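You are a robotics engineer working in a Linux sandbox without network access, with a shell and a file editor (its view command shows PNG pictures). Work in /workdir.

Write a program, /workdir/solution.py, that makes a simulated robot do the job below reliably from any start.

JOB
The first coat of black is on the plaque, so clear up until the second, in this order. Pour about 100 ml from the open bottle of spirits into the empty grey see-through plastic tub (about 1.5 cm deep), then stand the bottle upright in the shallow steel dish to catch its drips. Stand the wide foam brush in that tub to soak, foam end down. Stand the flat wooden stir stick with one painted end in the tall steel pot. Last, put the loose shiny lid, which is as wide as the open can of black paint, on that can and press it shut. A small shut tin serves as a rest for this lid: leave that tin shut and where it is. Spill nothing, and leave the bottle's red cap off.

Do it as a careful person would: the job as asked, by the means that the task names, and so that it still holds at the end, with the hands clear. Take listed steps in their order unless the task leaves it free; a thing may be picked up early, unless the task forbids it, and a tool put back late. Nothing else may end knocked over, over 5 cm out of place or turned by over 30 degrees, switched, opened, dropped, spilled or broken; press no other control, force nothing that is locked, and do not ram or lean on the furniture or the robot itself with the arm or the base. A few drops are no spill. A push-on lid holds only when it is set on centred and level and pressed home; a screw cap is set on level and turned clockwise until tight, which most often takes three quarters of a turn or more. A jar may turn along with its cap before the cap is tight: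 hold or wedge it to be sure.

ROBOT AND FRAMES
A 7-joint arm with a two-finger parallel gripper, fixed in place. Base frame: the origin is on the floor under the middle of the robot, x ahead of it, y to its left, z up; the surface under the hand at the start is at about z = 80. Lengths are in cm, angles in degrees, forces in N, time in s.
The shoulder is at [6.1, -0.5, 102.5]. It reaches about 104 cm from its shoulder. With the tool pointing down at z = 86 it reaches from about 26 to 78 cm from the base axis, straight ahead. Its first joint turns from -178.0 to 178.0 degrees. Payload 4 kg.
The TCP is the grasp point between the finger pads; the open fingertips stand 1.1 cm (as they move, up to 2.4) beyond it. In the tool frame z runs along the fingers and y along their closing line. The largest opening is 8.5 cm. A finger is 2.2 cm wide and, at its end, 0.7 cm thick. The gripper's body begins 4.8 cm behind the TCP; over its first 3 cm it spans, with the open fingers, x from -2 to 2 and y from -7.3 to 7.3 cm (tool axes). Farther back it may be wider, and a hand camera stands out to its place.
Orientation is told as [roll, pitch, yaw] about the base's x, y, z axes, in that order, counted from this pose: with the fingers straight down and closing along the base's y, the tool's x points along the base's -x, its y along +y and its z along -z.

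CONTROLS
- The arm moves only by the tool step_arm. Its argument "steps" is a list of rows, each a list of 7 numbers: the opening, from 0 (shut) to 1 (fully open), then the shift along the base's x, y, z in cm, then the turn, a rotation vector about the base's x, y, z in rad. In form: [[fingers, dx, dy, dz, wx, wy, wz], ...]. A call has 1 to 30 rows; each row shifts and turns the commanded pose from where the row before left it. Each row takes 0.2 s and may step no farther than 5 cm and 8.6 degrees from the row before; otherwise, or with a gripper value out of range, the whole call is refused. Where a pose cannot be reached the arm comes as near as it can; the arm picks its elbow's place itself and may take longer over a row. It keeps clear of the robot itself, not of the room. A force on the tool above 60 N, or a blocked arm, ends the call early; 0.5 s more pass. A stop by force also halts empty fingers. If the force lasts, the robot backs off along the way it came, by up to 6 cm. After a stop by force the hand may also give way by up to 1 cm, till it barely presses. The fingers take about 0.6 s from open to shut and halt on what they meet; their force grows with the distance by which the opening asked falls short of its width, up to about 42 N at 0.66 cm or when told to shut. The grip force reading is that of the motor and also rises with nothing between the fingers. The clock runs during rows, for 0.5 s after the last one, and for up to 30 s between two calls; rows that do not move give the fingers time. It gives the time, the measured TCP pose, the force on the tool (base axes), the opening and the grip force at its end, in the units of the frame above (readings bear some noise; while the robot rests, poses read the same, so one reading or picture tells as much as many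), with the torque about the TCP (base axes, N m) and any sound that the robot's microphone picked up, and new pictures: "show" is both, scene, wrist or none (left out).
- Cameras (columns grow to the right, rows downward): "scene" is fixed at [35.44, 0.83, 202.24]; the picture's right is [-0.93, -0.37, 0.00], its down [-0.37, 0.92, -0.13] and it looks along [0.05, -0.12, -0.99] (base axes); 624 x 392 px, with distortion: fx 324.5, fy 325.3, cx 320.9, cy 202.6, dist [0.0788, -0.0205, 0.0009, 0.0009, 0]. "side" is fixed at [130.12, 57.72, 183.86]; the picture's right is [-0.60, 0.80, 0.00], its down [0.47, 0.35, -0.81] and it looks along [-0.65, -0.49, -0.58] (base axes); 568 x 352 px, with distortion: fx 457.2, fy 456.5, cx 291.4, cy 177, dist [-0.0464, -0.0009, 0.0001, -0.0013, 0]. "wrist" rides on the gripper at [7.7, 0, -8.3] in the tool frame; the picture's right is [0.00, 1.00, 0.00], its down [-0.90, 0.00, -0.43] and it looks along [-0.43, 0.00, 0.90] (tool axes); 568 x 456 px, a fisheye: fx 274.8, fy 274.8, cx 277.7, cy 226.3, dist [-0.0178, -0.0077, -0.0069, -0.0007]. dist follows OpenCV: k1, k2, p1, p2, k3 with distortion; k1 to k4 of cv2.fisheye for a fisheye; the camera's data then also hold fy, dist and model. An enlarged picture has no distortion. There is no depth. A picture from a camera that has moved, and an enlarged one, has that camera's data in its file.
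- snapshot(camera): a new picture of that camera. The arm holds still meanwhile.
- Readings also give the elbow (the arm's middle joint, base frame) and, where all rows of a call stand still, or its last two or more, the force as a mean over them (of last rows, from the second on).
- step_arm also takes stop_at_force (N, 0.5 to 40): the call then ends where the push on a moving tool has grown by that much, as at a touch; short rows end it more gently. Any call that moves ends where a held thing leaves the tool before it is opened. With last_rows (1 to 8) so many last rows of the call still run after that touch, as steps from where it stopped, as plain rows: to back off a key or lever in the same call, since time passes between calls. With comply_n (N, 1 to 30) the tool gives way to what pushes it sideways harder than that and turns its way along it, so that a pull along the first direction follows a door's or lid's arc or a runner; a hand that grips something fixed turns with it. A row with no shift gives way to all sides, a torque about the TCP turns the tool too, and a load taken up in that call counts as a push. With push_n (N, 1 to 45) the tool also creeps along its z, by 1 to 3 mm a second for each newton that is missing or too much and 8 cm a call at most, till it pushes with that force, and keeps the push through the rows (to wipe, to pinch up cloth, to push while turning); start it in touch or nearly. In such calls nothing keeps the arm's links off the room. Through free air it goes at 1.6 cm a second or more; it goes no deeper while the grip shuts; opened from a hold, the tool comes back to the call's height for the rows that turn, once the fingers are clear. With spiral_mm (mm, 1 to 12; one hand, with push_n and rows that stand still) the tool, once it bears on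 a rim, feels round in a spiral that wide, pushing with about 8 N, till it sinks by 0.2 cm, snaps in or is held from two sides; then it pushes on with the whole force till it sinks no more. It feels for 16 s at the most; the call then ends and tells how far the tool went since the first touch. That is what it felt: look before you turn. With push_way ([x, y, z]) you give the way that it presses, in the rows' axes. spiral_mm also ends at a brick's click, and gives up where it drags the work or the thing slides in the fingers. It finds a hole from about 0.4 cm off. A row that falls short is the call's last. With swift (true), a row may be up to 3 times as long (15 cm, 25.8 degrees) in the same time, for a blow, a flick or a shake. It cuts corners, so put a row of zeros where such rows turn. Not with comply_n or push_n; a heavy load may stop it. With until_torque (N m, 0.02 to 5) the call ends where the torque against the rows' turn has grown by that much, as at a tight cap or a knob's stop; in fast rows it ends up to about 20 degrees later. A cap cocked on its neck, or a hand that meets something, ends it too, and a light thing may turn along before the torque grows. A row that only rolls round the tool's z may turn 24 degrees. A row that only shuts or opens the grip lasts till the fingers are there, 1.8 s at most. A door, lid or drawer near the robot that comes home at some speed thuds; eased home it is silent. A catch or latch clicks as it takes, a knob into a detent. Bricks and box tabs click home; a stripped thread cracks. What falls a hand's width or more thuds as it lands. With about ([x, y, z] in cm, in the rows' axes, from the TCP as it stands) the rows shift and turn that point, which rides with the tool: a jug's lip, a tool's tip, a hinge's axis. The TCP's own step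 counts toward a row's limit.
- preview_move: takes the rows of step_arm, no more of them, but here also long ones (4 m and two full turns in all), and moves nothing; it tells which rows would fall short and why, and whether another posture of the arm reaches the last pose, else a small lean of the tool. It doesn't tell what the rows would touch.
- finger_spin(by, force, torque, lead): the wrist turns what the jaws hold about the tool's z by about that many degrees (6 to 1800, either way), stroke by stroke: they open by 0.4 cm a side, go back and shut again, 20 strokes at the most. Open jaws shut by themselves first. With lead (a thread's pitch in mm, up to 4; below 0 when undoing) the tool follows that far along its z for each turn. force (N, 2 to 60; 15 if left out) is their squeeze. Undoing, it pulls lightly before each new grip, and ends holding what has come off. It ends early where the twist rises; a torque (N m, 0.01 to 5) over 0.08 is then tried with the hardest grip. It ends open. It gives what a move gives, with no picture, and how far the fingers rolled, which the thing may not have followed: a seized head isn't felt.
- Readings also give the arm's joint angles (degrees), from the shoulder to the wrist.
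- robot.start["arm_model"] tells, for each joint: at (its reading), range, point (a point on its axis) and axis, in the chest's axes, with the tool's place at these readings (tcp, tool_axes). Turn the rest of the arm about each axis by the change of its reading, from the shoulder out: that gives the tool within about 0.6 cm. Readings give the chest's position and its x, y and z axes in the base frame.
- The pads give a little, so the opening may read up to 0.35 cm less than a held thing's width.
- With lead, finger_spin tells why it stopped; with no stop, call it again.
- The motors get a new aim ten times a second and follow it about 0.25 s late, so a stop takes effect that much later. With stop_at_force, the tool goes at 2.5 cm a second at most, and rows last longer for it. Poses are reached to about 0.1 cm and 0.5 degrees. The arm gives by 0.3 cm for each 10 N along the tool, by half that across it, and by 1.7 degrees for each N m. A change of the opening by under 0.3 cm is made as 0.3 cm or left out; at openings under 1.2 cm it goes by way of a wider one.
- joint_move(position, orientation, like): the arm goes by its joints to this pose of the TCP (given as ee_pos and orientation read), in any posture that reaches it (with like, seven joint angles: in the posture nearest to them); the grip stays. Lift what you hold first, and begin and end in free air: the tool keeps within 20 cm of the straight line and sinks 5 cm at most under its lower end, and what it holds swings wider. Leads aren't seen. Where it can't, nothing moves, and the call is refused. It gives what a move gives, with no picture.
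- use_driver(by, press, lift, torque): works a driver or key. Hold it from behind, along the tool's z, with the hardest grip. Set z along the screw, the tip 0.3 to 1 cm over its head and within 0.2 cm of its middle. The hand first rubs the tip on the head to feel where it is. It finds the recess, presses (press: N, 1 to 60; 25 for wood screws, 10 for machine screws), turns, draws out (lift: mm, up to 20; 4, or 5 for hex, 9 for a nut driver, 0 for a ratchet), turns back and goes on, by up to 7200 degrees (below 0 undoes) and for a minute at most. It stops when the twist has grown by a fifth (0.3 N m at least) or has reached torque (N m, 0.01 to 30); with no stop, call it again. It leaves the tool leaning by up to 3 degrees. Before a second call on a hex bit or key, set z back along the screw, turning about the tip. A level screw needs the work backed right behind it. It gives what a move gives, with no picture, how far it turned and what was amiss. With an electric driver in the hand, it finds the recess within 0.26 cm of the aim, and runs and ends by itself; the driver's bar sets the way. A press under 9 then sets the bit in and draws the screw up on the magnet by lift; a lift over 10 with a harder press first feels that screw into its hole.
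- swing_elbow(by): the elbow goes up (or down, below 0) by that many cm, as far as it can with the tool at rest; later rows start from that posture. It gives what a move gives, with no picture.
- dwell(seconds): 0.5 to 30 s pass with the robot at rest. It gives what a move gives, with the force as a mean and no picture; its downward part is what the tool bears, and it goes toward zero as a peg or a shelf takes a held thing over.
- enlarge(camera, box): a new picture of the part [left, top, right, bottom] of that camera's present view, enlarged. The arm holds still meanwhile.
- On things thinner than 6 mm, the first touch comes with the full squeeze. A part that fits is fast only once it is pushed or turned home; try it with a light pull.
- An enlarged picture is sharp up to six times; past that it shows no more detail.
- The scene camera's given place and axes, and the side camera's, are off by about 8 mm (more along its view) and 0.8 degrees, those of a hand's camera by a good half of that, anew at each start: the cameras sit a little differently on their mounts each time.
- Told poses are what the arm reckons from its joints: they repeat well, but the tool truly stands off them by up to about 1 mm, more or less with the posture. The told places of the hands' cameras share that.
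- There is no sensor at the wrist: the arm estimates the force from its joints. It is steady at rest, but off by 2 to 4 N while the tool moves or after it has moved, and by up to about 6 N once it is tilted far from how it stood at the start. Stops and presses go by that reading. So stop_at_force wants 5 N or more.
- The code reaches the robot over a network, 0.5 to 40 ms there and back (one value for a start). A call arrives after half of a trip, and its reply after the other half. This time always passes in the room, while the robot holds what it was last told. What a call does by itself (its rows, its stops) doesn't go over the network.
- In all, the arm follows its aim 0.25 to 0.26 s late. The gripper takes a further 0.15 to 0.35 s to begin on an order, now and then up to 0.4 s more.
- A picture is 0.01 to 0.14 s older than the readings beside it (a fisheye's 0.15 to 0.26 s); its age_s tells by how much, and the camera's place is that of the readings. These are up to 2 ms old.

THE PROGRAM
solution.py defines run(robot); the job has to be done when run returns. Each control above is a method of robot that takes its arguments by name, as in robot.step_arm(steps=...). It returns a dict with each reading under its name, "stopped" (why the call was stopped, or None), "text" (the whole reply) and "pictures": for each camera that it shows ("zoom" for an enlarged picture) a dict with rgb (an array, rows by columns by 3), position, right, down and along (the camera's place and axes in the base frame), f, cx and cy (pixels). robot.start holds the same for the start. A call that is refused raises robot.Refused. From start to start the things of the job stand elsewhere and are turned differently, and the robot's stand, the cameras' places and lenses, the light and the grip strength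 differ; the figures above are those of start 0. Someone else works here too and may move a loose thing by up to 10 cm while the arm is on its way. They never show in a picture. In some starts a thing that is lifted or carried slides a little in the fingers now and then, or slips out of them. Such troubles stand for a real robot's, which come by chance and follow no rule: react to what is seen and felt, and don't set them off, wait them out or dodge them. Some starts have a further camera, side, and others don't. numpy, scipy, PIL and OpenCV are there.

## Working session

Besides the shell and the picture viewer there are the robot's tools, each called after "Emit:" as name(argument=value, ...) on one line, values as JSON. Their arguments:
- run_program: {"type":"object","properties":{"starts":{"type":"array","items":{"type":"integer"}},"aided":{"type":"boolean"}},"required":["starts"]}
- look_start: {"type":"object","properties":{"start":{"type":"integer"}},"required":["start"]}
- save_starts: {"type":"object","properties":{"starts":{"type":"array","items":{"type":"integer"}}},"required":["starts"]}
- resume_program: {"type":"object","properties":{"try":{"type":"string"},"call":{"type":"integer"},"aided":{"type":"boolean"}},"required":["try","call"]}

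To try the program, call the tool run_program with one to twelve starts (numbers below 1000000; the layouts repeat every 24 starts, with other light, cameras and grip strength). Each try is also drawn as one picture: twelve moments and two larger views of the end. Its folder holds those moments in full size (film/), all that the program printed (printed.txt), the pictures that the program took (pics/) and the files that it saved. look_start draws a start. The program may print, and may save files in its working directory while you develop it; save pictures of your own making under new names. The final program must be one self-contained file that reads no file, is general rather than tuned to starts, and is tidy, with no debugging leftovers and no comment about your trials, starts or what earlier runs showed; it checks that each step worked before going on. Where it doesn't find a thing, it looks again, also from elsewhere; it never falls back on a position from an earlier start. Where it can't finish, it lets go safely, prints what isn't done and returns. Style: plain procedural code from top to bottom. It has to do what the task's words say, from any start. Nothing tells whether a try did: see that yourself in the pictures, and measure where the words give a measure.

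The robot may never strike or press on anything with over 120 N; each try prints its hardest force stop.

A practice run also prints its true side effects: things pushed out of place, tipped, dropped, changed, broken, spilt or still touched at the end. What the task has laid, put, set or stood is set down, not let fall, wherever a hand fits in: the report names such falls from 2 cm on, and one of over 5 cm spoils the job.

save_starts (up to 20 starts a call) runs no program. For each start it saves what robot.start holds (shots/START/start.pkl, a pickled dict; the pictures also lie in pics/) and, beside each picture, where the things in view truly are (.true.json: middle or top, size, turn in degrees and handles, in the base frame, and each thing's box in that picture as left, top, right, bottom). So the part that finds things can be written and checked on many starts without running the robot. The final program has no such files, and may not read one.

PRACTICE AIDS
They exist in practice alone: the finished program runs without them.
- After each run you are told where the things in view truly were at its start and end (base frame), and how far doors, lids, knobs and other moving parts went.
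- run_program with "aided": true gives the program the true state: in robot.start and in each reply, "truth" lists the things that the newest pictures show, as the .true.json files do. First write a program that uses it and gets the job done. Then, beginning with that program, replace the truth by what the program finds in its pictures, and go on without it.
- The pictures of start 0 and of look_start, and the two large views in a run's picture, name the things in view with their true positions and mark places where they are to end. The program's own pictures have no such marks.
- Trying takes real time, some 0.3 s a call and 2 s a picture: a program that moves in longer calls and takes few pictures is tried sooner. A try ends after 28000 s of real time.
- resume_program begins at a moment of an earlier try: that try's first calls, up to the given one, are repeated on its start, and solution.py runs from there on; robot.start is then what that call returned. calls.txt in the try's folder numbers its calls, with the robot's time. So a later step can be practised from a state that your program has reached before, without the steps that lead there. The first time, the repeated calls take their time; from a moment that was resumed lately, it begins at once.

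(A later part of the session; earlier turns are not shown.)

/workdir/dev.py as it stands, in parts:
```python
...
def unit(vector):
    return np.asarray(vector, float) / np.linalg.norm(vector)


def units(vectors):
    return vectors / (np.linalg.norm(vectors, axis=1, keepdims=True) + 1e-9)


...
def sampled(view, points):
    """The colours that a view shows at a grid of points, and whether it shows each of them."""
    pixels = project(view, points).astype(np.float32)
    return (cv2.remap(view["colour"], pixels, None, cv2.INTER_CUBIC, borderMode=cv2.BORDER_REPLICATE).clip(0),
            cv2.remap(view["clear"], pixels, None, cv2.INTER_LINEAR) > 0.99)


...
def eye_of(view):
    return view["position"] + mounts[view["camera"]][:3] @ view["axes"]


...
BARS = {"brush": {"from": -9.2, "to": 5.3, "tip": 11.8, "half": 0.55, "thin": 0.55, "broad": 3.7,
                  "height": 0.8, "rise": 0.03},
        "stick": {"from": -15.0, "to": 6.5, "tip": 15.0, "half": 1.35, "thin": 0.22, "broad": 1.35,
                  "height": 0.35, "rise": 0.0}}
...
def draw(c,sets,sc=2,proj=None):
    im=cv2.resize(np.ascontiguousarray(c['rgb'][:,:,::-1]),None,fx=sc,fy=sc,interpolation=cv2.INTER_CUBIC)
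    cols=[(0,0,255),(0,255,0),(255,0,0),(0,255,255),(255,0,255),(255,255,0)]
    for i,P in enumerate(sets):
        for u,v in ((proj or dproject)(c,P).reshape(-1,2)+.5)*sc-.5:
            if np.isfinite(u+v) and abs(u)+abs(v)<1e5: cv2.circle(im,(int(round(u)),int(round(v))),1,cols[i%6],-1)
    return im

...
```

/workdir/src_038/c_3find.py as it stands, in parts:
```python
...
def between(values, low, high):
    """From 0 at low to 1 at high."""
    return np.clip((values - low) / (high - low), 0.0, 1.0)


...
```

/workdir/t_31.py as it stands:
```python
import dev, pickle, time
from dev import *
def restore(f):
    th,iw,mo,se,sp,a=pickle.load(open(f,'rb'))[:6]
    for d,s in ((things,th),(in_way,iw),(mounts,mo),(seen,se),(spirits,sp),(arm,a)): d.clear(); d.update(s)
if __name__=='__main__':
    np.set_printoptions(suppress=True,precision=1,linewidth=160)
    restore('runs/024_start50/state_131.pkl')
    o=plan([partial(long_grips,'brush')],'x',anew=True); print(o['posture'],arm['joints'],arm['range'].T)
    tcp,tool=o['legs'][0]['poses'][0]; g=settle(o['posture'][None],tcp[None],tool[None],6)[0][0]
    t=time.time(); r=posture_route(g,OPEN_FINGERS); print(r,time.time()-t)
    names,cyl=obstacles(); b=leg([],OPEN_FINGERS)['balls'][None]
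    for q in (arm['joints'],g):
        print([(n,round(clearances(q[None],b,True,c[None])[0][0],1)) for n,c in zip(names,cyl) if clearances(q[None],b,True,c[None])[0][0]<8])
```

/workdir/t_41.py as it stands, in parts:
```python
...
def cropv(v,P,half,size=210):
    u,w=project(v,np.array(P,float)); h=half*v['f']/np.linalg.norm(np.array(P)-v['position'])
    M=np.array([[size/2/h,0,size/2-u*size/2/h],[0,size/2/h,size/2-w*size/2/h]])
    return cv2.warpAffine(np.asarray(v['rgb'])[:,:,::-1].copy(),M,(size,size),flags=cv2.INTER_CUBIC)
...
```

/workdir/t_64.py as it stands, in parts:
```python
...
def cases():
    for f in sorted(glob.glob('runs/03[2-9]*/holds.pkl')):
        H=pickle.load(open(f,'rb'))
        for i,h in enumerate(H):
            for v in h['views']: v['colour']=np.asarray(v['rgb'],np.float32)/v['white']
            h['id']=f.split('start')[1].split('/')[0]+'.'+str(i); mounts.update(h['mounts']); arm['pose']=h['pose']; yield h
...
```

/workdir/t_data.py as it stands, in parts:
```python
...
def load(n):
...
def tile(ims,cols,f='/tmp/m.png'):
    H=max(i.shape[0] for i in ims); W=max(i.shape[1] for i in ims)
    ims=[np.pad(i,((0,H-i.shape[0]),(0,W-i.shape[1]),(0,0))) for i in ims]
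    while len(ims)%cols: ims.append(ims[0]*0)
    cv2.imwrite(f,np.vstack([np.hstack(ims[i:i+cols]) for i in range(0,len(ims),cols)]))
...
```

```bash
cd /workdir && cat t_64.py t_72.py t_41.py | head -120; cat src/c_1cam.py; ls runs/*/holds.pkl | wc -l
```

```text
from t_60 import *
def cases():
    for f in sorted(glob.glob('runs/03[2-9]*/holds.pkl')):
        H=pickle.load(open(f,'rb'))
        for i,h in enumerate(H):
            for v in h['views']: v['colour']=np.asarray(v['rgb'],np.float32)/v['white']
            h['id']=f.split('start')[1].split('/')[0]+'.'+str(i); mounts.update(h['mounts']); arm['pose']=h['pose']; yield h
if __name__=='__main__':
  for h in cases():
    name=h['name']; held=h['held']['pose']; tcp,tool=h['pose']; views=h['views']
    middle, along = tcp + tool @ held["middle"], tool @ held["along"]
    moves = free_moves(along, tool[:, 1], 0.8, 0.1, 0.02, 0.15, 0.12)
    moves[4, :3] = moves[4, 3:] * ((held["middle"] - [0, 0, 1.5]) @ held["along"])
    s0=bar_fit(views,name,middle,along,moves*1e-3,np.cross(along,tool[:,1]))[0]
    s,m,a=bar_fit(views,name,middle,along,moves,np.cross(along,tool[:,1]))
    m,a=tool.T@(m-tcp),tool.T@a; T=h['truth']
    if name=='brush' and len(T)==2:
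        L=8.35; print(h['id'],name,len(views),f'{s0:.2f} {s:.2f}','prior',held['middle']+L*held['along']-T[1],'fit',m+L*a-T[1])
    elif T: print(h['id'],name,len(views),f'{s0:.2f} {s:.2f}','prior',held['middle']-T[0],'fit',m-T[0],'tip change',m+15*a-held['middle']-15*held['along'])
from t_64 import *
import dev
cv2.setNumThreads(1)
for i,h in enumerate(cases()):
    if i%2!=int(sys.argv[1]): continue
    name=h['name']; held=h['held']['pose']; tcp,tool=h['pose']; T=h['truth']; arm['held']=h['held']
    for views in [h['views']]+([h['views'][:2]] if len(h['views'])>2 else []):
        fits = [fit_hold(name, views, 0, 0.3, 0.015), fit_hold(name, views, 0, 0.8, 0.12)]
        if max(f[0] for f in fits)<.5: fits += [fit_hold(name, views, swivel, 0.8, 0.15) for swivel in (-80, -60, -40, -20, 20, 40, 60, 80)]
        s,m,a=max(fits, key=lambda fit: fit[0] + 0.12 * (fit is fits[0]))
        L=8.35*(name=='brush'); t=T[-1]; m,a=tool.T@(m-tcp),tool.T@a
        e0=np.linalg.norm(held['middle']+L*held['along']-t); e=np.linalg.norm(m+L*a-t)
        print(h['id'],name,len(views),np.round([f[0] for f in fits],2),f'prior {e0:.1f} fit {e:.1f}','<<' if e>.8 or s<.55 else '')
from t_data import *
import glob
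def cases(pat='runs/028*/data.pkl'):
    for f in sorted(glob.glob(pat)):
        for i,d in enumerate(pickle.load(open(f,'rb'))):
            for v in d['views']: v['colour']=np.asarray(v['rgb'],np.float32)/v['white']
            d['id']=f.split('start')[1][:2]+'.'+str(i); d['t']=[v for k,v in d['truth'].items() if NAMES.get(k)==d['name']]
            things.clear(); things.update(d['things']); mounts.update(d['mounts'])
            yield d
def cropv(v,P,half,size=210):
    u,w=project(v,np.array(P,float)); h=half*v['f']/np.linalg.norm(np.array(P)-v['position'])
    M=np.array([[size/2/h,0,size/2-u*size/2/h],[0,size/2/h,size/2-w*size/2/h]])
    return cv2.warpAffine(np.asarray(v['rgb'])[:,:,::-1].copy(),M,(size,size),flags=cv2.INTER_CUBIC)
if __name__=='__main__':
    ims=[]
    for d in cases():
        if d['id'] in ('48.1','51.0','56.0','53.0','55.1'):
            ims+=[cropv(v,d['t'][0]['centre'],20) for v in d['views'][:4]+d['views'][6:8]]
    tile(ims,6)


# ---------------------------------------------------------------- cameras

# How each camera truly sits on its mount: a shift (cm) and a turn (rad) in its own axes.
mounts = {camera: np.zeros(6) for camera in ("wrist", "scene", "side")}
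WRIST_CAMERA = np.array([7.7, 0.0, -8.3])
CORNERS = np.array([(x, y, z) for x in (-1, 1) for y in (-1, 1) for z in (-1, 1)], float)
BALL = 1.1 * np.vstack([CORNERS / np.sqrt(3), np.eye(3), -np.eye(3)])


def project(view, points, mount=None):
    """The pixels at which a view shows these points; those out of its field lie far outside it."""
    mount = mounts[view["camera"]] if mount is None else mount
    local = ((points - view["position"]) @ view["axes"].T - mount[:3]) @ cv2.Rodrigues(mount[3:])[0]
    x, y, z = np.moveaxis(local, -1, 0)
    k, aside = view.get("dist"), np.hypot(x, y) + 1e-9
    angle = np.arctan2(aside, z)
    if view.get("model") == "fisheye":
        scale = angle * np.polyval([*k[::-1], 1.0], angle ** 2) / aside
        x, y = x * scale, y * scale
    else:
        x, y = x / np.maximum(z, 1e-3), y / np.maximum(z, 1e-3)
        if k is not None:
            r2 = np.minimum(x * x + y * y, 2.0)
            scale = np.polyval([k[4], k[1], k[0], 1.0], r2)
            x, y = (x * scale + 2 * k[2] * x * y + k[3] * (r2 + 2 * x * x),
                    y * scale + 2 * k[3] * x * y + k[2] * (r2 + 2 * y * y))
    pixels = np.stack([view["cx"] + view["f"] * x, view["cy"] + view.get("fy", view["f"]) * y], -1)
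    return np.where((angle < 1.45)[..., None], pixels.clip(-5e3, 5e3), -1e4)


def finger_reach(gap):
    """How far the fingertips stand beyond the TCP at this gap."""
    return 2.4 - 5.7 + np.sqrt(5.7 ** 2 - (min(gap, 8.5) / 2 - 0.63) ** 2)


def robot_parts(camera):
    """Sets of points whose hulls cover the parts of the robot that this camera may have in view."""
    tcp, tool = arm["pose"]
    if camera == "wrist":
        half, tip = arm["reply"]["finger_gap"] / 2, finger_reach(arm["reply"]["finger_gap"])
        boxes = [[(0, 0, -9.0, 2.4, 4.2, 2.7)]]
        for side in (-1, 1):
            knuckle = (0, side * (half + 1.8), tip - 5.7, 1.9, 1.5, 0.9)
            boxes += [[(0, side * (half + 0.55), tip - 2.2, 1.3, 0.75, 2.4)],
                      [(0, side * (half + 1.0), tip - 3.6, 1.3, 1.2, 0.9), knuckle],
                      [knuckle, (0, side * 3.8, -8.5, 2.0, 3.0, 0.9)]]
        return [tcp + np.vstack([CORNERS * box[3:] + box[:3] for box in part]) @ tool.T for part in boxes]
    points = chain(arm["joints"][None])[2][0]
    links = [(points[1], points[3], 6.0), (points[3], points[5], 5.5), (points[5], tcp - 8 * tool[:, 2], 5.0),
             (tcp + tool @ [0, -4, -3], tcp + tool @ [0, 4, -3], 2.8),
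             (tcp + tool @ [7, 0, -10], tcp + tool @ [4, 0, -16], 3.5)]
    links += [(point((x, y), 10), np.array([x, y, min(top, 170.0)]), radius) for x, y, radius, top in STAND]
    return [np.vstack([end + BALL * radius for end in ends]) for *ends, radius in links]


def masked(view, parts):
    """The view without what these sets of points cover."""
    clear = view["clear"].copy()
    for part in parts:
        pixels = project(view, part)
        pixels = pixels[pixels[:, 0] > -1e4].astype(np.int32)
        if len(pixels) > 2:
            cv2.fillConvexPoly(clear, cv2.convexHull(pixels), 0.0)
    return dict(view, clear=clear)


def as_view(picture, camera, white=None):
    """A picture with its colours as shares of the table's white, and a mask of where the room shows."""
    rgb = np.asarray(picture["rgb"], np.float32)
    view = dict(picture, camera=camera, position=np.array(picture["position"], float),
                axes=np.array([picture[key] for key in ("right", "down", "along")], float),
                clear=np.ones(rgb.shape[:2], np.float32))
    if camera == "wrist":
        view["position"] = arm["pose"][0] + arm["pose"][1] @ WRIST_CAMERA
    if view.get("model") == "fisheye":
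        rows, columns = np.indices(rgb.shape[:2])
        view["clear"][np.hypot(columns - view["cx"], rows - view["cy"]) > view["f"]] = 0
    view = masked(view, robot_parts(camera))
    if white is None:
        shown = rgb[view["clear"] > 0]
        palest = shown.min(1)
        white = np.median(shown[palest >= np.percentile(palest, 80)], 0)
    return dict(view, white=white, colour=rgb / white)


def sampled(view, points):
    """The colours that a view shows at a grid of points, and whether it shows each of them."""
    pixels = project(view, points).astype(np.float32)
    return (cv2.remap(view["colour"], pixels, None, cv2.INTER_CUBIC, borderMode=cv2.BORDER_REPLICATE).clip(0),
            cv2.remap(view["clear"], pixels, None, cv2.INTER_LINEAR) > 0.99)


def plane(middle, half, step, height):
    """A square grid of points at a height over the table; x grows with the column, y with the row."""
    offsets = step * np.arange(-round(half / step), round(half / step) + 1)
    return point(middle, height) + np.stack([*np.meshgrid(offsets, offsets), 0 * np.outer(offsets, offsets)], -1)


def ring(place, radius, height, count=72):
    angles = np.linspace(0, 2 * np.pi, count, endpoint=False)
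    return point(place, height) + radius * np.stack([np.cos(angles), np.sin(angles), 0 * angles], -1)
48
```

```bash
cd /workdir && cat t_60.py | head -30; grep -n "def tile" -A8 t_data.py; cat > t_80.py <<'E'
from t_64 import *
from t_41 import cropv
C=[h for h in cases()]
print(len(C), sum(h['name']=='brush' for h in C))
ims=[]
for h in C:
    if h['name']=='brush' and h['id'].split('.')[0] in('167',):
        tcp,tool=h['pose']; T=h['truth']; held=h['held']['pose']
        print(h['id'],len(h['views']),T,held)
        im=np.asarray(h['views'][0]['rgb'])[:,:,::-1].copy()
        ims.append(cv2.resize(im[0:400,84:484],(320,320)))
tile(ims[:8],4)
E
python t_80.py
```

```text
import dev, pickle, sys, re, glob
from dev import *
from t_31 import restore
np.set_printoptions(suppress=True,precision=2,linewidth=160)
def spy(d):
    out={}
    for l in open(d+'/spy.txt'):
        m=re.match(r'(\d+) (\w+) t=\S+ p=(\[.*?\]) o=(\[.*?\]) F=\[.*?\] gap=(\S+) g=(\S+) q=(\[.*?\])',l)
        if m: out[int(m[1])]={'ee_pos':eval(m[3]),'orientation':eval(m[4]),'finger_gap':float(m[5]),'gripper_force':float(m[6]),'joint angles':eval(m[7])}
    return out
def views_at(d,n,cams=('wrist','scene','side')):
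    w=loadpic(f'{d}/pics/{n:03d}_wrist'); best=None
    for c,r in spy(d).items():
        noted(r); e=np.linalg.norm(arm['pose'][0]+arm['pose'][1]@WRIST_CAMERA-w['position'])+0.0005*abs(c-n)
        if best is None or e<best[0]: best=e,r
    noted(best[1]); V=[as_view(w,'wrist')]
    for k,c in enumerate(cams[1:]):
        f=f'{d}/pics/{n+k+1:03d}_{c}'
        if os.path.exists(f+'.png'): V.append(as_view(loadpic(f),c))
    return V
if __name__=='__main__':
    d='runs/032_start136'; restore(d+'/state_153.pkl'); arm['held']=None
    print(things['stick'])
    for n in (177,187,191,203,210,214,224):
        V=views_at(d,n); near=things['stick']['middle'][:2]
        print(n,bar_search(table_maps(V,near,30),'stick',near)); print('  ',sight('stick',V),things['stick'])
21:def tile(ims,cols,f='/tmp/m.png'):
22-    H=max(i.shape[0] for i in ims); W=max(i.shape[1] for i in ims)
23-    ims=[np.pad(i,((0,H-i.shape[0]),(0,W-i.shape[1]),(0,0))) for i in ims]
24-    while len(ims)%cols: ims.append(ims[0]*0)
25-    cv2.imwrite(f,np.vstack([np.hstack(ims[i:i+cols]) for i in range(0,len(ims),cols)]))
26-def u8(c,txt=None):
27-    im=np.ascontiguousarray((c[...,::-1]*215).clip(0,255).astype(np.uint8))
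28-    if txt: cv2.putText(im,txt,(2,11),0,.38,(0,0,255),1)
29-    return im
233 125
167.0 1 [array([ 2.79, -0.07,  4.24]), array([ 9.78, -0.24,  8.76])] {'middle': array([ 2.63, -0.04,  4.02]), 'along': array([0.84, 0.  , 0.55])}
167.1 2 [array([ 2.62, -0.08,  4.87]), array([ 8.32, -0.14, 10.94])] {'middle': array([ 2.63, -0.04,  4.02]), 'along': array([0.84, 0.  , 0.55])}
167.2 2 [array([1.74, 0.  , 5.58]), array([ 4.61,  0.26, 13.56])] {'middle': array([ 2.63, -0.04,  4.02]), 'along': array([0.84, 0.  , 0.55])}
167.3 2 [array([1.53, 0.06, 5.71]), array([ 4.27,  1.  , 13.56])] {'middle': array([ 1.83, -0.08,  4.51]), 'along': array([ 0.69, -0.01,  0.72])}
167.4 2 [array([1.53, 0.1 , 5.72]), array([ 4.38,  1.07, 13.56])] {'middle': array([1.17, 0.07, 4.06]), 'along': array([0.68, 0.01, 0.73])}
167.5 2 [array([1.43, 0.07, 5.68]), array([ 3.9 ,  1.1 , 13.73])] {'middle': array([1.18, 0.08, 4.16]), 'along': array([0.67, 0.  , 0.74])}
167.6 2 [array([1.3 , 0.07, 5.81]), array([ 3.41,  1.12, 13.85])] {'middle': array([0.97, 0.08, 4.09]), 'along': array([ 0.67, -0.  ,  0.74])}
167.7 2 [array([1.22, 0.08, 5.8 ]), array([ 3.32,  1.08, 13.85])] {'middle': array([0.75, 0.06, 4.26]), 'along': array([0.64, 0.  , 0.77])}Traceback (most recent call last):
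  File "/workdir/t_80.py", line 12, in <module>
    tile(ims[:8],4)
    ^^^^
NameError: name 'tile' is not defined. Did you mean: 'time'?
```

```bash
cd /workdir && sed -i 's/from t_41 import cropv/from t_41 import cropv,tile/' t_80.py && cat >> t_80.py <<'E'
ims=ims[:4]
for h in [h for h in C if h['name']=='brush'][3::15][:8]:
    im=np.asarray(h['views'][0]['rgb'])[:,:,::-1].copy(); im=cv2.resize(im[30:430,84:484],(320,320)); cv2.putText(im,h['id'],(2,11),0,.4,(0,0,255)); ims.append(im)
tile(ims,4)
E
python t_80.py >/dev/null
```

```text
(no output)
```

View /tmp/m.png

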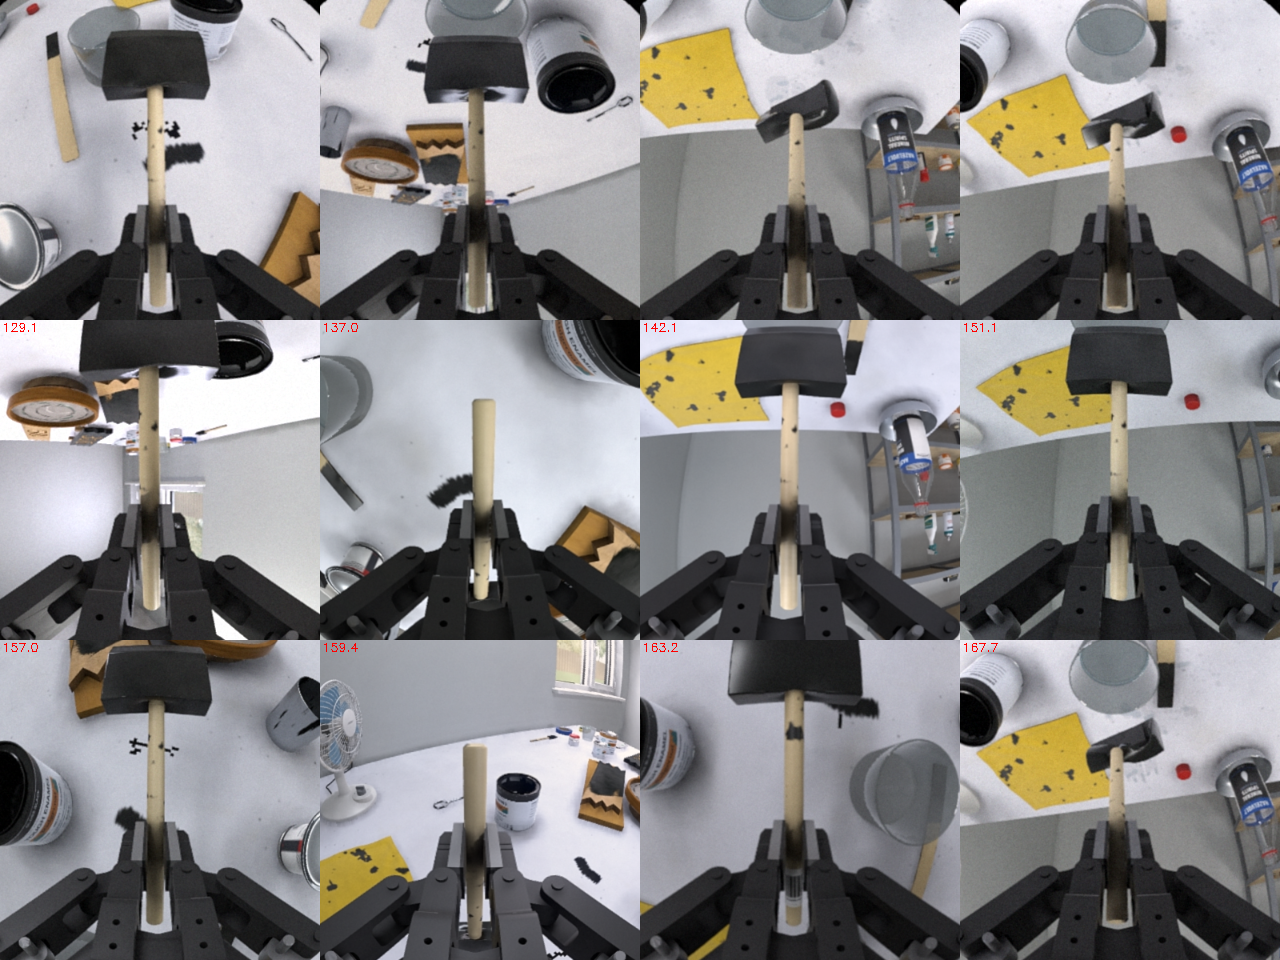

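```bash
cd /workdir && python - <<'E'
import json,glob
seen=set()
for f in sorted(glob.glob('shots/*/pics/*true.json')):
    for t in json.load(open(f))['things']:
        if ('brush' in t['name'] or 'stick' in t['name']) and t['name'] not in seen: seen.add(t['name']); print(t)
E
cat src/c_2round.py | head -60
cat > t_81.py <<'E'
from t_64 import *
from t_41 import cropv,tile
C=[h for h in cases() if h['name']=='brush' and len(h['truth'])==2 and len(h['views'])>1]
ims=[]
for h in C[::4][:12]:
    tcp,tool=h['pose']; T=h['truth']
    for v in h['views'][1:]:
        im=cropv(v,tcp+tool@(T[1]*.7+T[0]*.3),11,210); cv2.putText(im,h['id']+v['camera'],(2,11),0,.4,(0,0,255)); ims.append(im)
tile(ims[:18],6)
E
python t_81.py
```

```text
{'name': 'wide foam brush', 'centre': [61.3, -28.2, 80.8], 'size': [18.5, 6.0, 1.1], 'yaw': -114.0, 'tilt': 2, 'foot_top_z': [80.0, 81.7], 'box': [269, 140, 299, 168]}
{'name': 'stir stick', 'centre': [46.0, -2.0, 80.2], 'size': [30.0, 2.7, 0.4], 'yaw': -90.0, 'tilt': 0, 'foot_top_z': [80.0, 80.4], 'box': [281, 191, 317, 268]}
{'name': 'brush pot', 'centre': [27.5, -49.2, 85.2], 'size': [8.0, 8.0, 10.5], 'yaw': -129.0, 'tilt': 0, 'foot_top_z': [80.0, 90.5], 'box': [378, 111, 406, 143]}
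{'name': 'wide foam brush head', 'centre': [67.3, -11.1, 81.1], 'corners': [[71.6, -9.8, 81.1], [65.7, -6.6, 81.1], [63.2, -13.6, 82.1], [69.8, -14.9, 81.2]], 'top_z': 82.2, 'box': [382, 265, 407, 292]}


# ---------------------------------------------------------------- seeing round things

# The circles (radius, height, side) that each shows: all round (0), on the near side (1) or the far one (-1).
CIRCLES = {"turntable": [(13.15, 7.2, 0), (12.15, 7.5, 0)],
           "dish": [(7.4, 4.03, 0)],
           "bottle": [(3.78, 13.75, 0), (3.72, 1.75, 1), (1.7, 21.65, 0), (1.33, 24.1, 0)],
           "can": [(5.42, 10.8, -1), (5.35, 8.9, 1), (4.22, 10.8, 0)],
           "pot": [(3.87, 10.5, 0), (3.9, 0.0, 1)],
           "tub": [(4.97, 9.45, 0), (4.95, 0.2, 1)],
           "lid": [(5.1, 8.13, 0), (4.5, 8.15, 0)],
           "cap": [(1.72, 2.1, 0)]}
WALLS = {"bottle": (3.78, 2.0, 13.7), "can": (5.35, 0.5, 10.8), "pot": (3.88, 0.0, 10.5), "tub": (4.95, 0.5, 9.4)}


def edge_field(colour, shown, blur, power):
    """For each pixel the edge's strength, as a vector at twice the angle of its normal."""
    soft = cv2.GaussianBlur(np.sqrt(colour + 0.02), (0, 0), blur)
    slopes = (cv2.Sobel(soft, cv2.CV_32F, 1, 0) + 1j * cv2.Sobel(soft, cv2.CV_32F, 0, 1)) * (blur / 3.2)
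    field = (slopes ** 2).mean(2) / ((np.abs(slopes) ** 2).mean(2) + 0.03 ** 2) ** power
    field *= cv2.erode(shown.astype(np.uint8), np.ones((5, 5), np.uint8))
    return np.dstack([field.real, field.imag]).astype(np.float32)


def stencil(starts, ends, half):
    """A template for edge_field, made from short strokes given in pixels about its middle."""
    strokes = (ends - starts) @ [1, 1j]
    values = -strokes ** 2 / (np.abs(strokes) + 1e-9)
    columns, rows = (np.rint((starts + ends) / 2).astype(int) + half).clip(0, 2 * half).T
    template = np.zeros((2 * half + 1, 2 * half + 1, 2), np.float32)
    np.add.at(template, (rows, columns), np.column_stack([values.real, values.imag]))
    return template / float(np.abs(values).sum())


def outline(circles, wall, place, eye):
    """Short strokes (their starts and ends) along the edges that a round thing shows to an eye."""
    lines = []
    for radius, height, side in circles:
        points = ring(place, radius, height, int(radius * 80))
        facing = ((points - point(place, height)) * (eye - points)).sum(1)
        lines.append(np.stack([points, np.roll(points, 1, 0)])[:, side * facing >= 0])
    if wall and apart(eye, place) > wall[0] + 1:
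        spread = np.degrees(np.arccos(wall[0] / apart(eye, place)))
        for side in (-1, 1):
            foot = point(place, 0) + wall[0] * level(heading_of(eye[:2] - place) + side * spread)
            points = foot + np.outer(np.arange(wall[1], wall[2], 0.08), UP)
            lines.append(np.stack([points[:-1], points[1:]]))
    return np.concatenate(lines, 1)


def eye_of(view):
    return view["position"] + mounts[view["camera"]][:3] @ view["axes"]


def peak_of(scores):
    """The column and row of the highest score, between pixels; None if it lies on the border."""
    row, column = np.unravel_index(scores.argmax(), scores.shape)
    if not (0 < row < scores.shape[0] - 1 and 0 < column < scores.shape[1] - 1):
        return None
```

View /tmp/m.png

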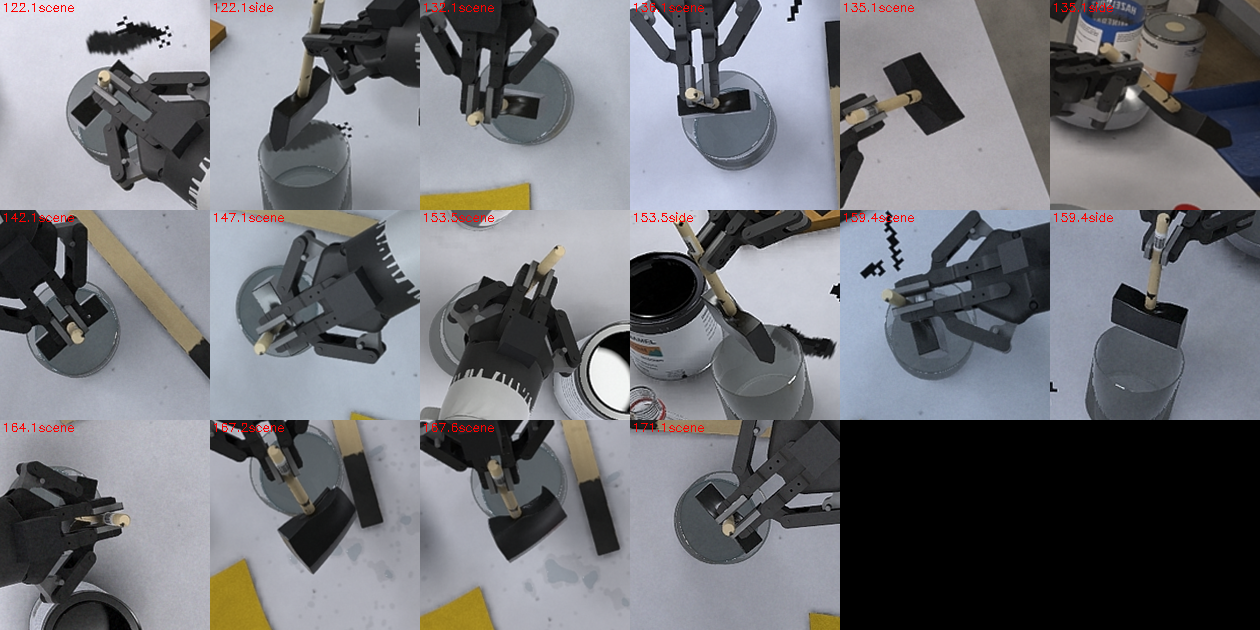

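```bash
cd /workdir && grep -n "def tint" -A22 src/c_3find.py; grep -n "def between" -A5 src/*.py; cat > t_82.py <<'E'
from t_64 import *
from t_41 import cropv,tile
import dev
cv2.setNumThreads(1)
BLOCK={'brush':[(5.3,1.05),(9.9,1.05),(11.8,.2)],'stick':[(6.5,.22),(15,.22)]}
def black_scores(view, dark, name, middles, alongs, flats, show=False):
    prof=BLOCK[name]; prof=prof+[(s,-t) for s,t in prof[::-1]]; b=BARS[name]['broad']
    near,far=(np.array([(s,t,w) for s,t in prof]) for w in (-b,b))
    starts,ends=np.vstack([near,far,near]),np.vstack([np.roll(near,1,0),np.roll(far,1,0),far])
    wide=units(np.cross(alongs,flats)); axes=np.stack([alongs,np.cross(wide,alongs),wide],1)
    A,B=(middles[:,None]+p@axes-eye_of(view) for p in (starts,ends))
    N=np.cross(A,B); N/=np.linalg.norm(N,axis=2,keepdims=True)+1e-9
    side=N@A[:,:2*len(prof)].transpose(0,2,1)
    N*=-np.sign(side.sum(2))[...,None]
    outer=(side.max(2)<1e-6)|(side.min(2)>-1e-6)
    length=np.linalg.norm(A/np.linalg.norm(A,axis=2,keepdims=True)-B/np.linalg.norm(B,axis=2,keepdims=True),axis=2)*outer
    length/=length.sum(1,keepdims=True)
    sh=np.array([.15,.38,.62,.85]); off=np.array([-.12,-.4,.12,.4])
    P=eye_of(view)+A[:,None,:,None]+(B-A)[:,None,:,None]*sh[:,None]+off[:,None,None,None]*N[:,None,:,None]
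    if show: return P[0][:,outer[0]]
    values,shown=(p.reshape(len(middles),2,2,-1,4) for p in sampled(dict(view,colour=dark),P.reshape(len(middles),-1,3)))
    w=shown.all(1)*length[:,None,:,None]/8
    return np.array([((values[:,0]-values[:,1])*w).sum((1,2,3)),w.sum((1,2,3))])
if __name__=='__main__':
    ims=[]
    for h in [h for h in cases() if h['name']=='brush' and len(h['truth'])==2 and h['id'] in('122.1','167.1','142.1','159.4','153.5','132.1')]:
        tcp,tool=h['pose']; T=h['truth']; a=tool@unit(T[1]-T[0]); m=tcp+tool@T[0]
        for v in h['views']:
            P=black_scores(v,None,'brush',m[None],a[None],np.cross(a,tool[:,1])[None],True)
            dark=between(v['colour'].max(2),.5,.25)
            print(h['id'],v['camera'],black_scores(v,dark,'brush',m[None],a[None],np.cross(a,tool[:,1])[None]).T)
            vv=dict(v,rgb=(np.asarray(v['rgb'])*(.6+.4*v['clear'][...,None])).astype(np.uint8))
            im=draw(vv,[P[0],P[2]],1,project); ims.append(cropv(dict(v,rgb=im[:,:,::-1]),m+8*a,8,250))
    tile(ims,5)
E
python t_82.py
```

```text
25:def tint(colour, kind):
26-    """How much each pixel is of this kind, from 0 to 1."""
27-    red, green, blue = cv2.split(colour)
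28-    grey = (red + green + blue) / 3
29-    if kind == "red":
30-        return between((red - np.maximum(green, blue)) / (red + 0.1), 0.1, 0.35)
31-    if kind == "blue":
32-        return between((blue - red) / (blue + 0.1), 0.12, 0.3)
33-    if kind == "warm":
34-        return between((red - blue) / (red + 0.1), 0.1, 0.22) * between(green / (red + 0.01), 0.5, 0.6)
35-    if kind == "wood":
36-        return tint(colour, "warm") * between((green - blue) / (red + 0.01), 0.56, 0.48)
37-    if kind == "pale wood":
38-        return between(red - blue, 0.03, 0.2) * between((red - blue) / (red + 0.1), 0.55, 0.45)
39-    if kind == "lone wood":   # without the pale fringes of yellow and brown things
40-        deep = between((red - blue) / (red + 0.1), 0.5, 0.6)
41-        deep = cv2.morphologyEx(deep, cv2.MORPH_OPEN, np.ones((4, 4), np.uint8))
42-        return tint(colour, "pale wood") * (1 - cv2.dilate(deep, np.ones((7, 7), np.uint8)))
43-    if kind in ("even", "uneven"):
44-        range_ = cv2.morphologyEx(cv2.blur(grey, (2, 2)), cv2.MORPH_GRADIENT, np.ones((3, 3), np.uint8))
45-        return between(range_, *((0.09, 0.05) if kind == "even" else (0.05, 0.09)))
46-    low, high = GREYS[kind]
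47-    plain = between((np.abs(red - green) + np.abs(green - blue)) / (grey + 0.15), 0.35, 0.25)
src/c_3find.py:20:def between(values, low, high):
src/c_3find.py-21-    """From 0 at low to 1 at high."""
src/c_3find.py-22-    return np.clip((values - low) / (high - low), 0.0, 1.0)
src/c_3find.py-23-
src/c_3find.py-24-
src/c_3find.py-25-def tint(colour, kind):
122.1 wrist [[0.05 1.  ]]
122.1 scene [[-0.    0.39]]
122.1 side [[0.01 0.78]]
132.1 wrist [[0.15 0.65]]
132.1 scene [[0.09 0.67]]
142.1 wrist [[0.29 1.  ]]
142.1 scene [[-0.02  1.  ]]
153.5 wrist [[0.12 0.91]]
153.5 scene [[0. 0.]]
153.5 side [[0.3 1. ]]
159.4 wrist [[-0.01  0.09]]
159.4 scene [[0. 0.]]
159.4 side [[-0.02  1.  ]]
167.1 wrist [[0.08 1.  ]]
167.1 scene [[0. 0.]]
```

View /tmp/m.png

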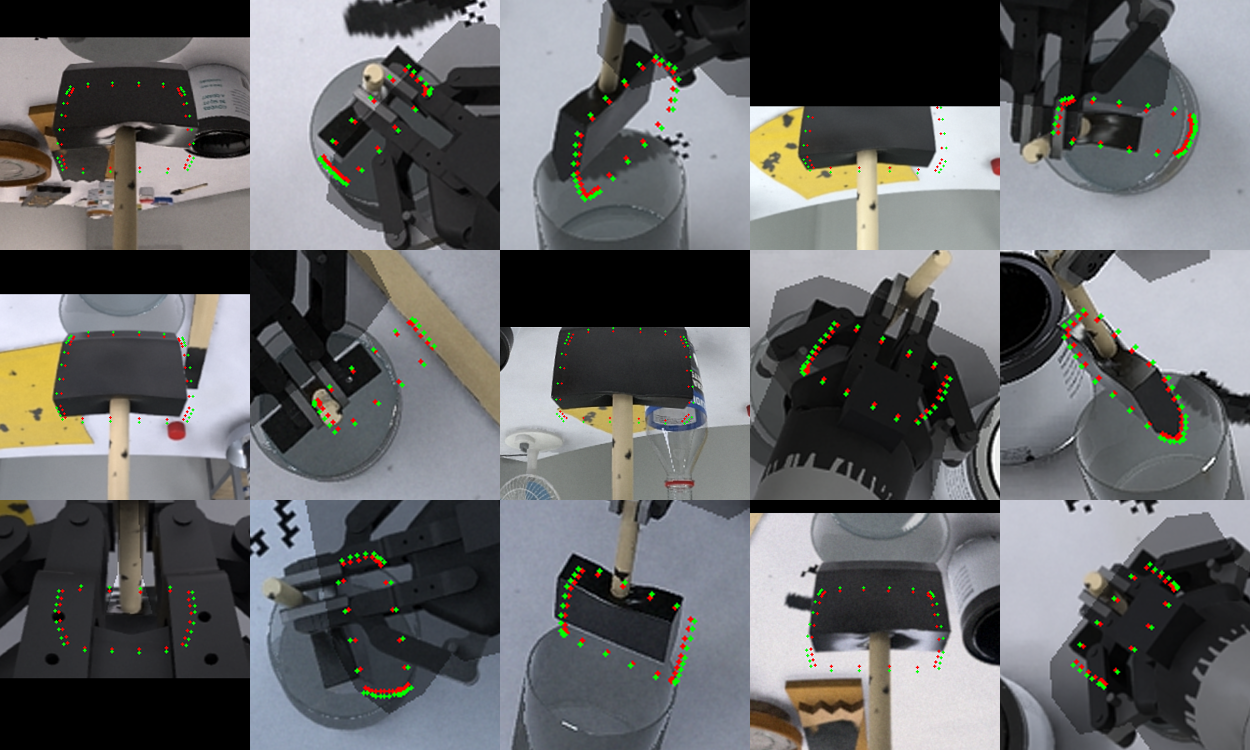

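```bash
cd /workdir && sed -i "s/        tcp,tool=h\['pose'\]; T=h\['truth'\]; a=/        mounts.update(h['mounts']); tcp,tool=h['pose']; T=h['truth']; a=/" t_82.py && python t_82.py
```

```text
122.1 wrist [[0.43 1.  ]]
122.1 scene [[0.22 0.59]]
122.1 side [[0.14 0.74]]
132.1 wrist [[0.54 0.62]]
132.1 scene [[0.24 0.58]]
142.1 wrist [[0.67 1.  ]]
142.1 scene [[0.24 0.6 ]]
153.5 wrist [[0.57 0.7 ]]
153.5 scene [[0. 0.]]
153.5 side [[0.17 1.  ]]
159.4 wrist [[0. 0.]]
159.4 scene [[0.19 0.5 ]]
159.4 side [[0.67 1.  ]]
167.1 wrist [[0.04 1.  ]]
167.1 scene [[0. 0.]]
```

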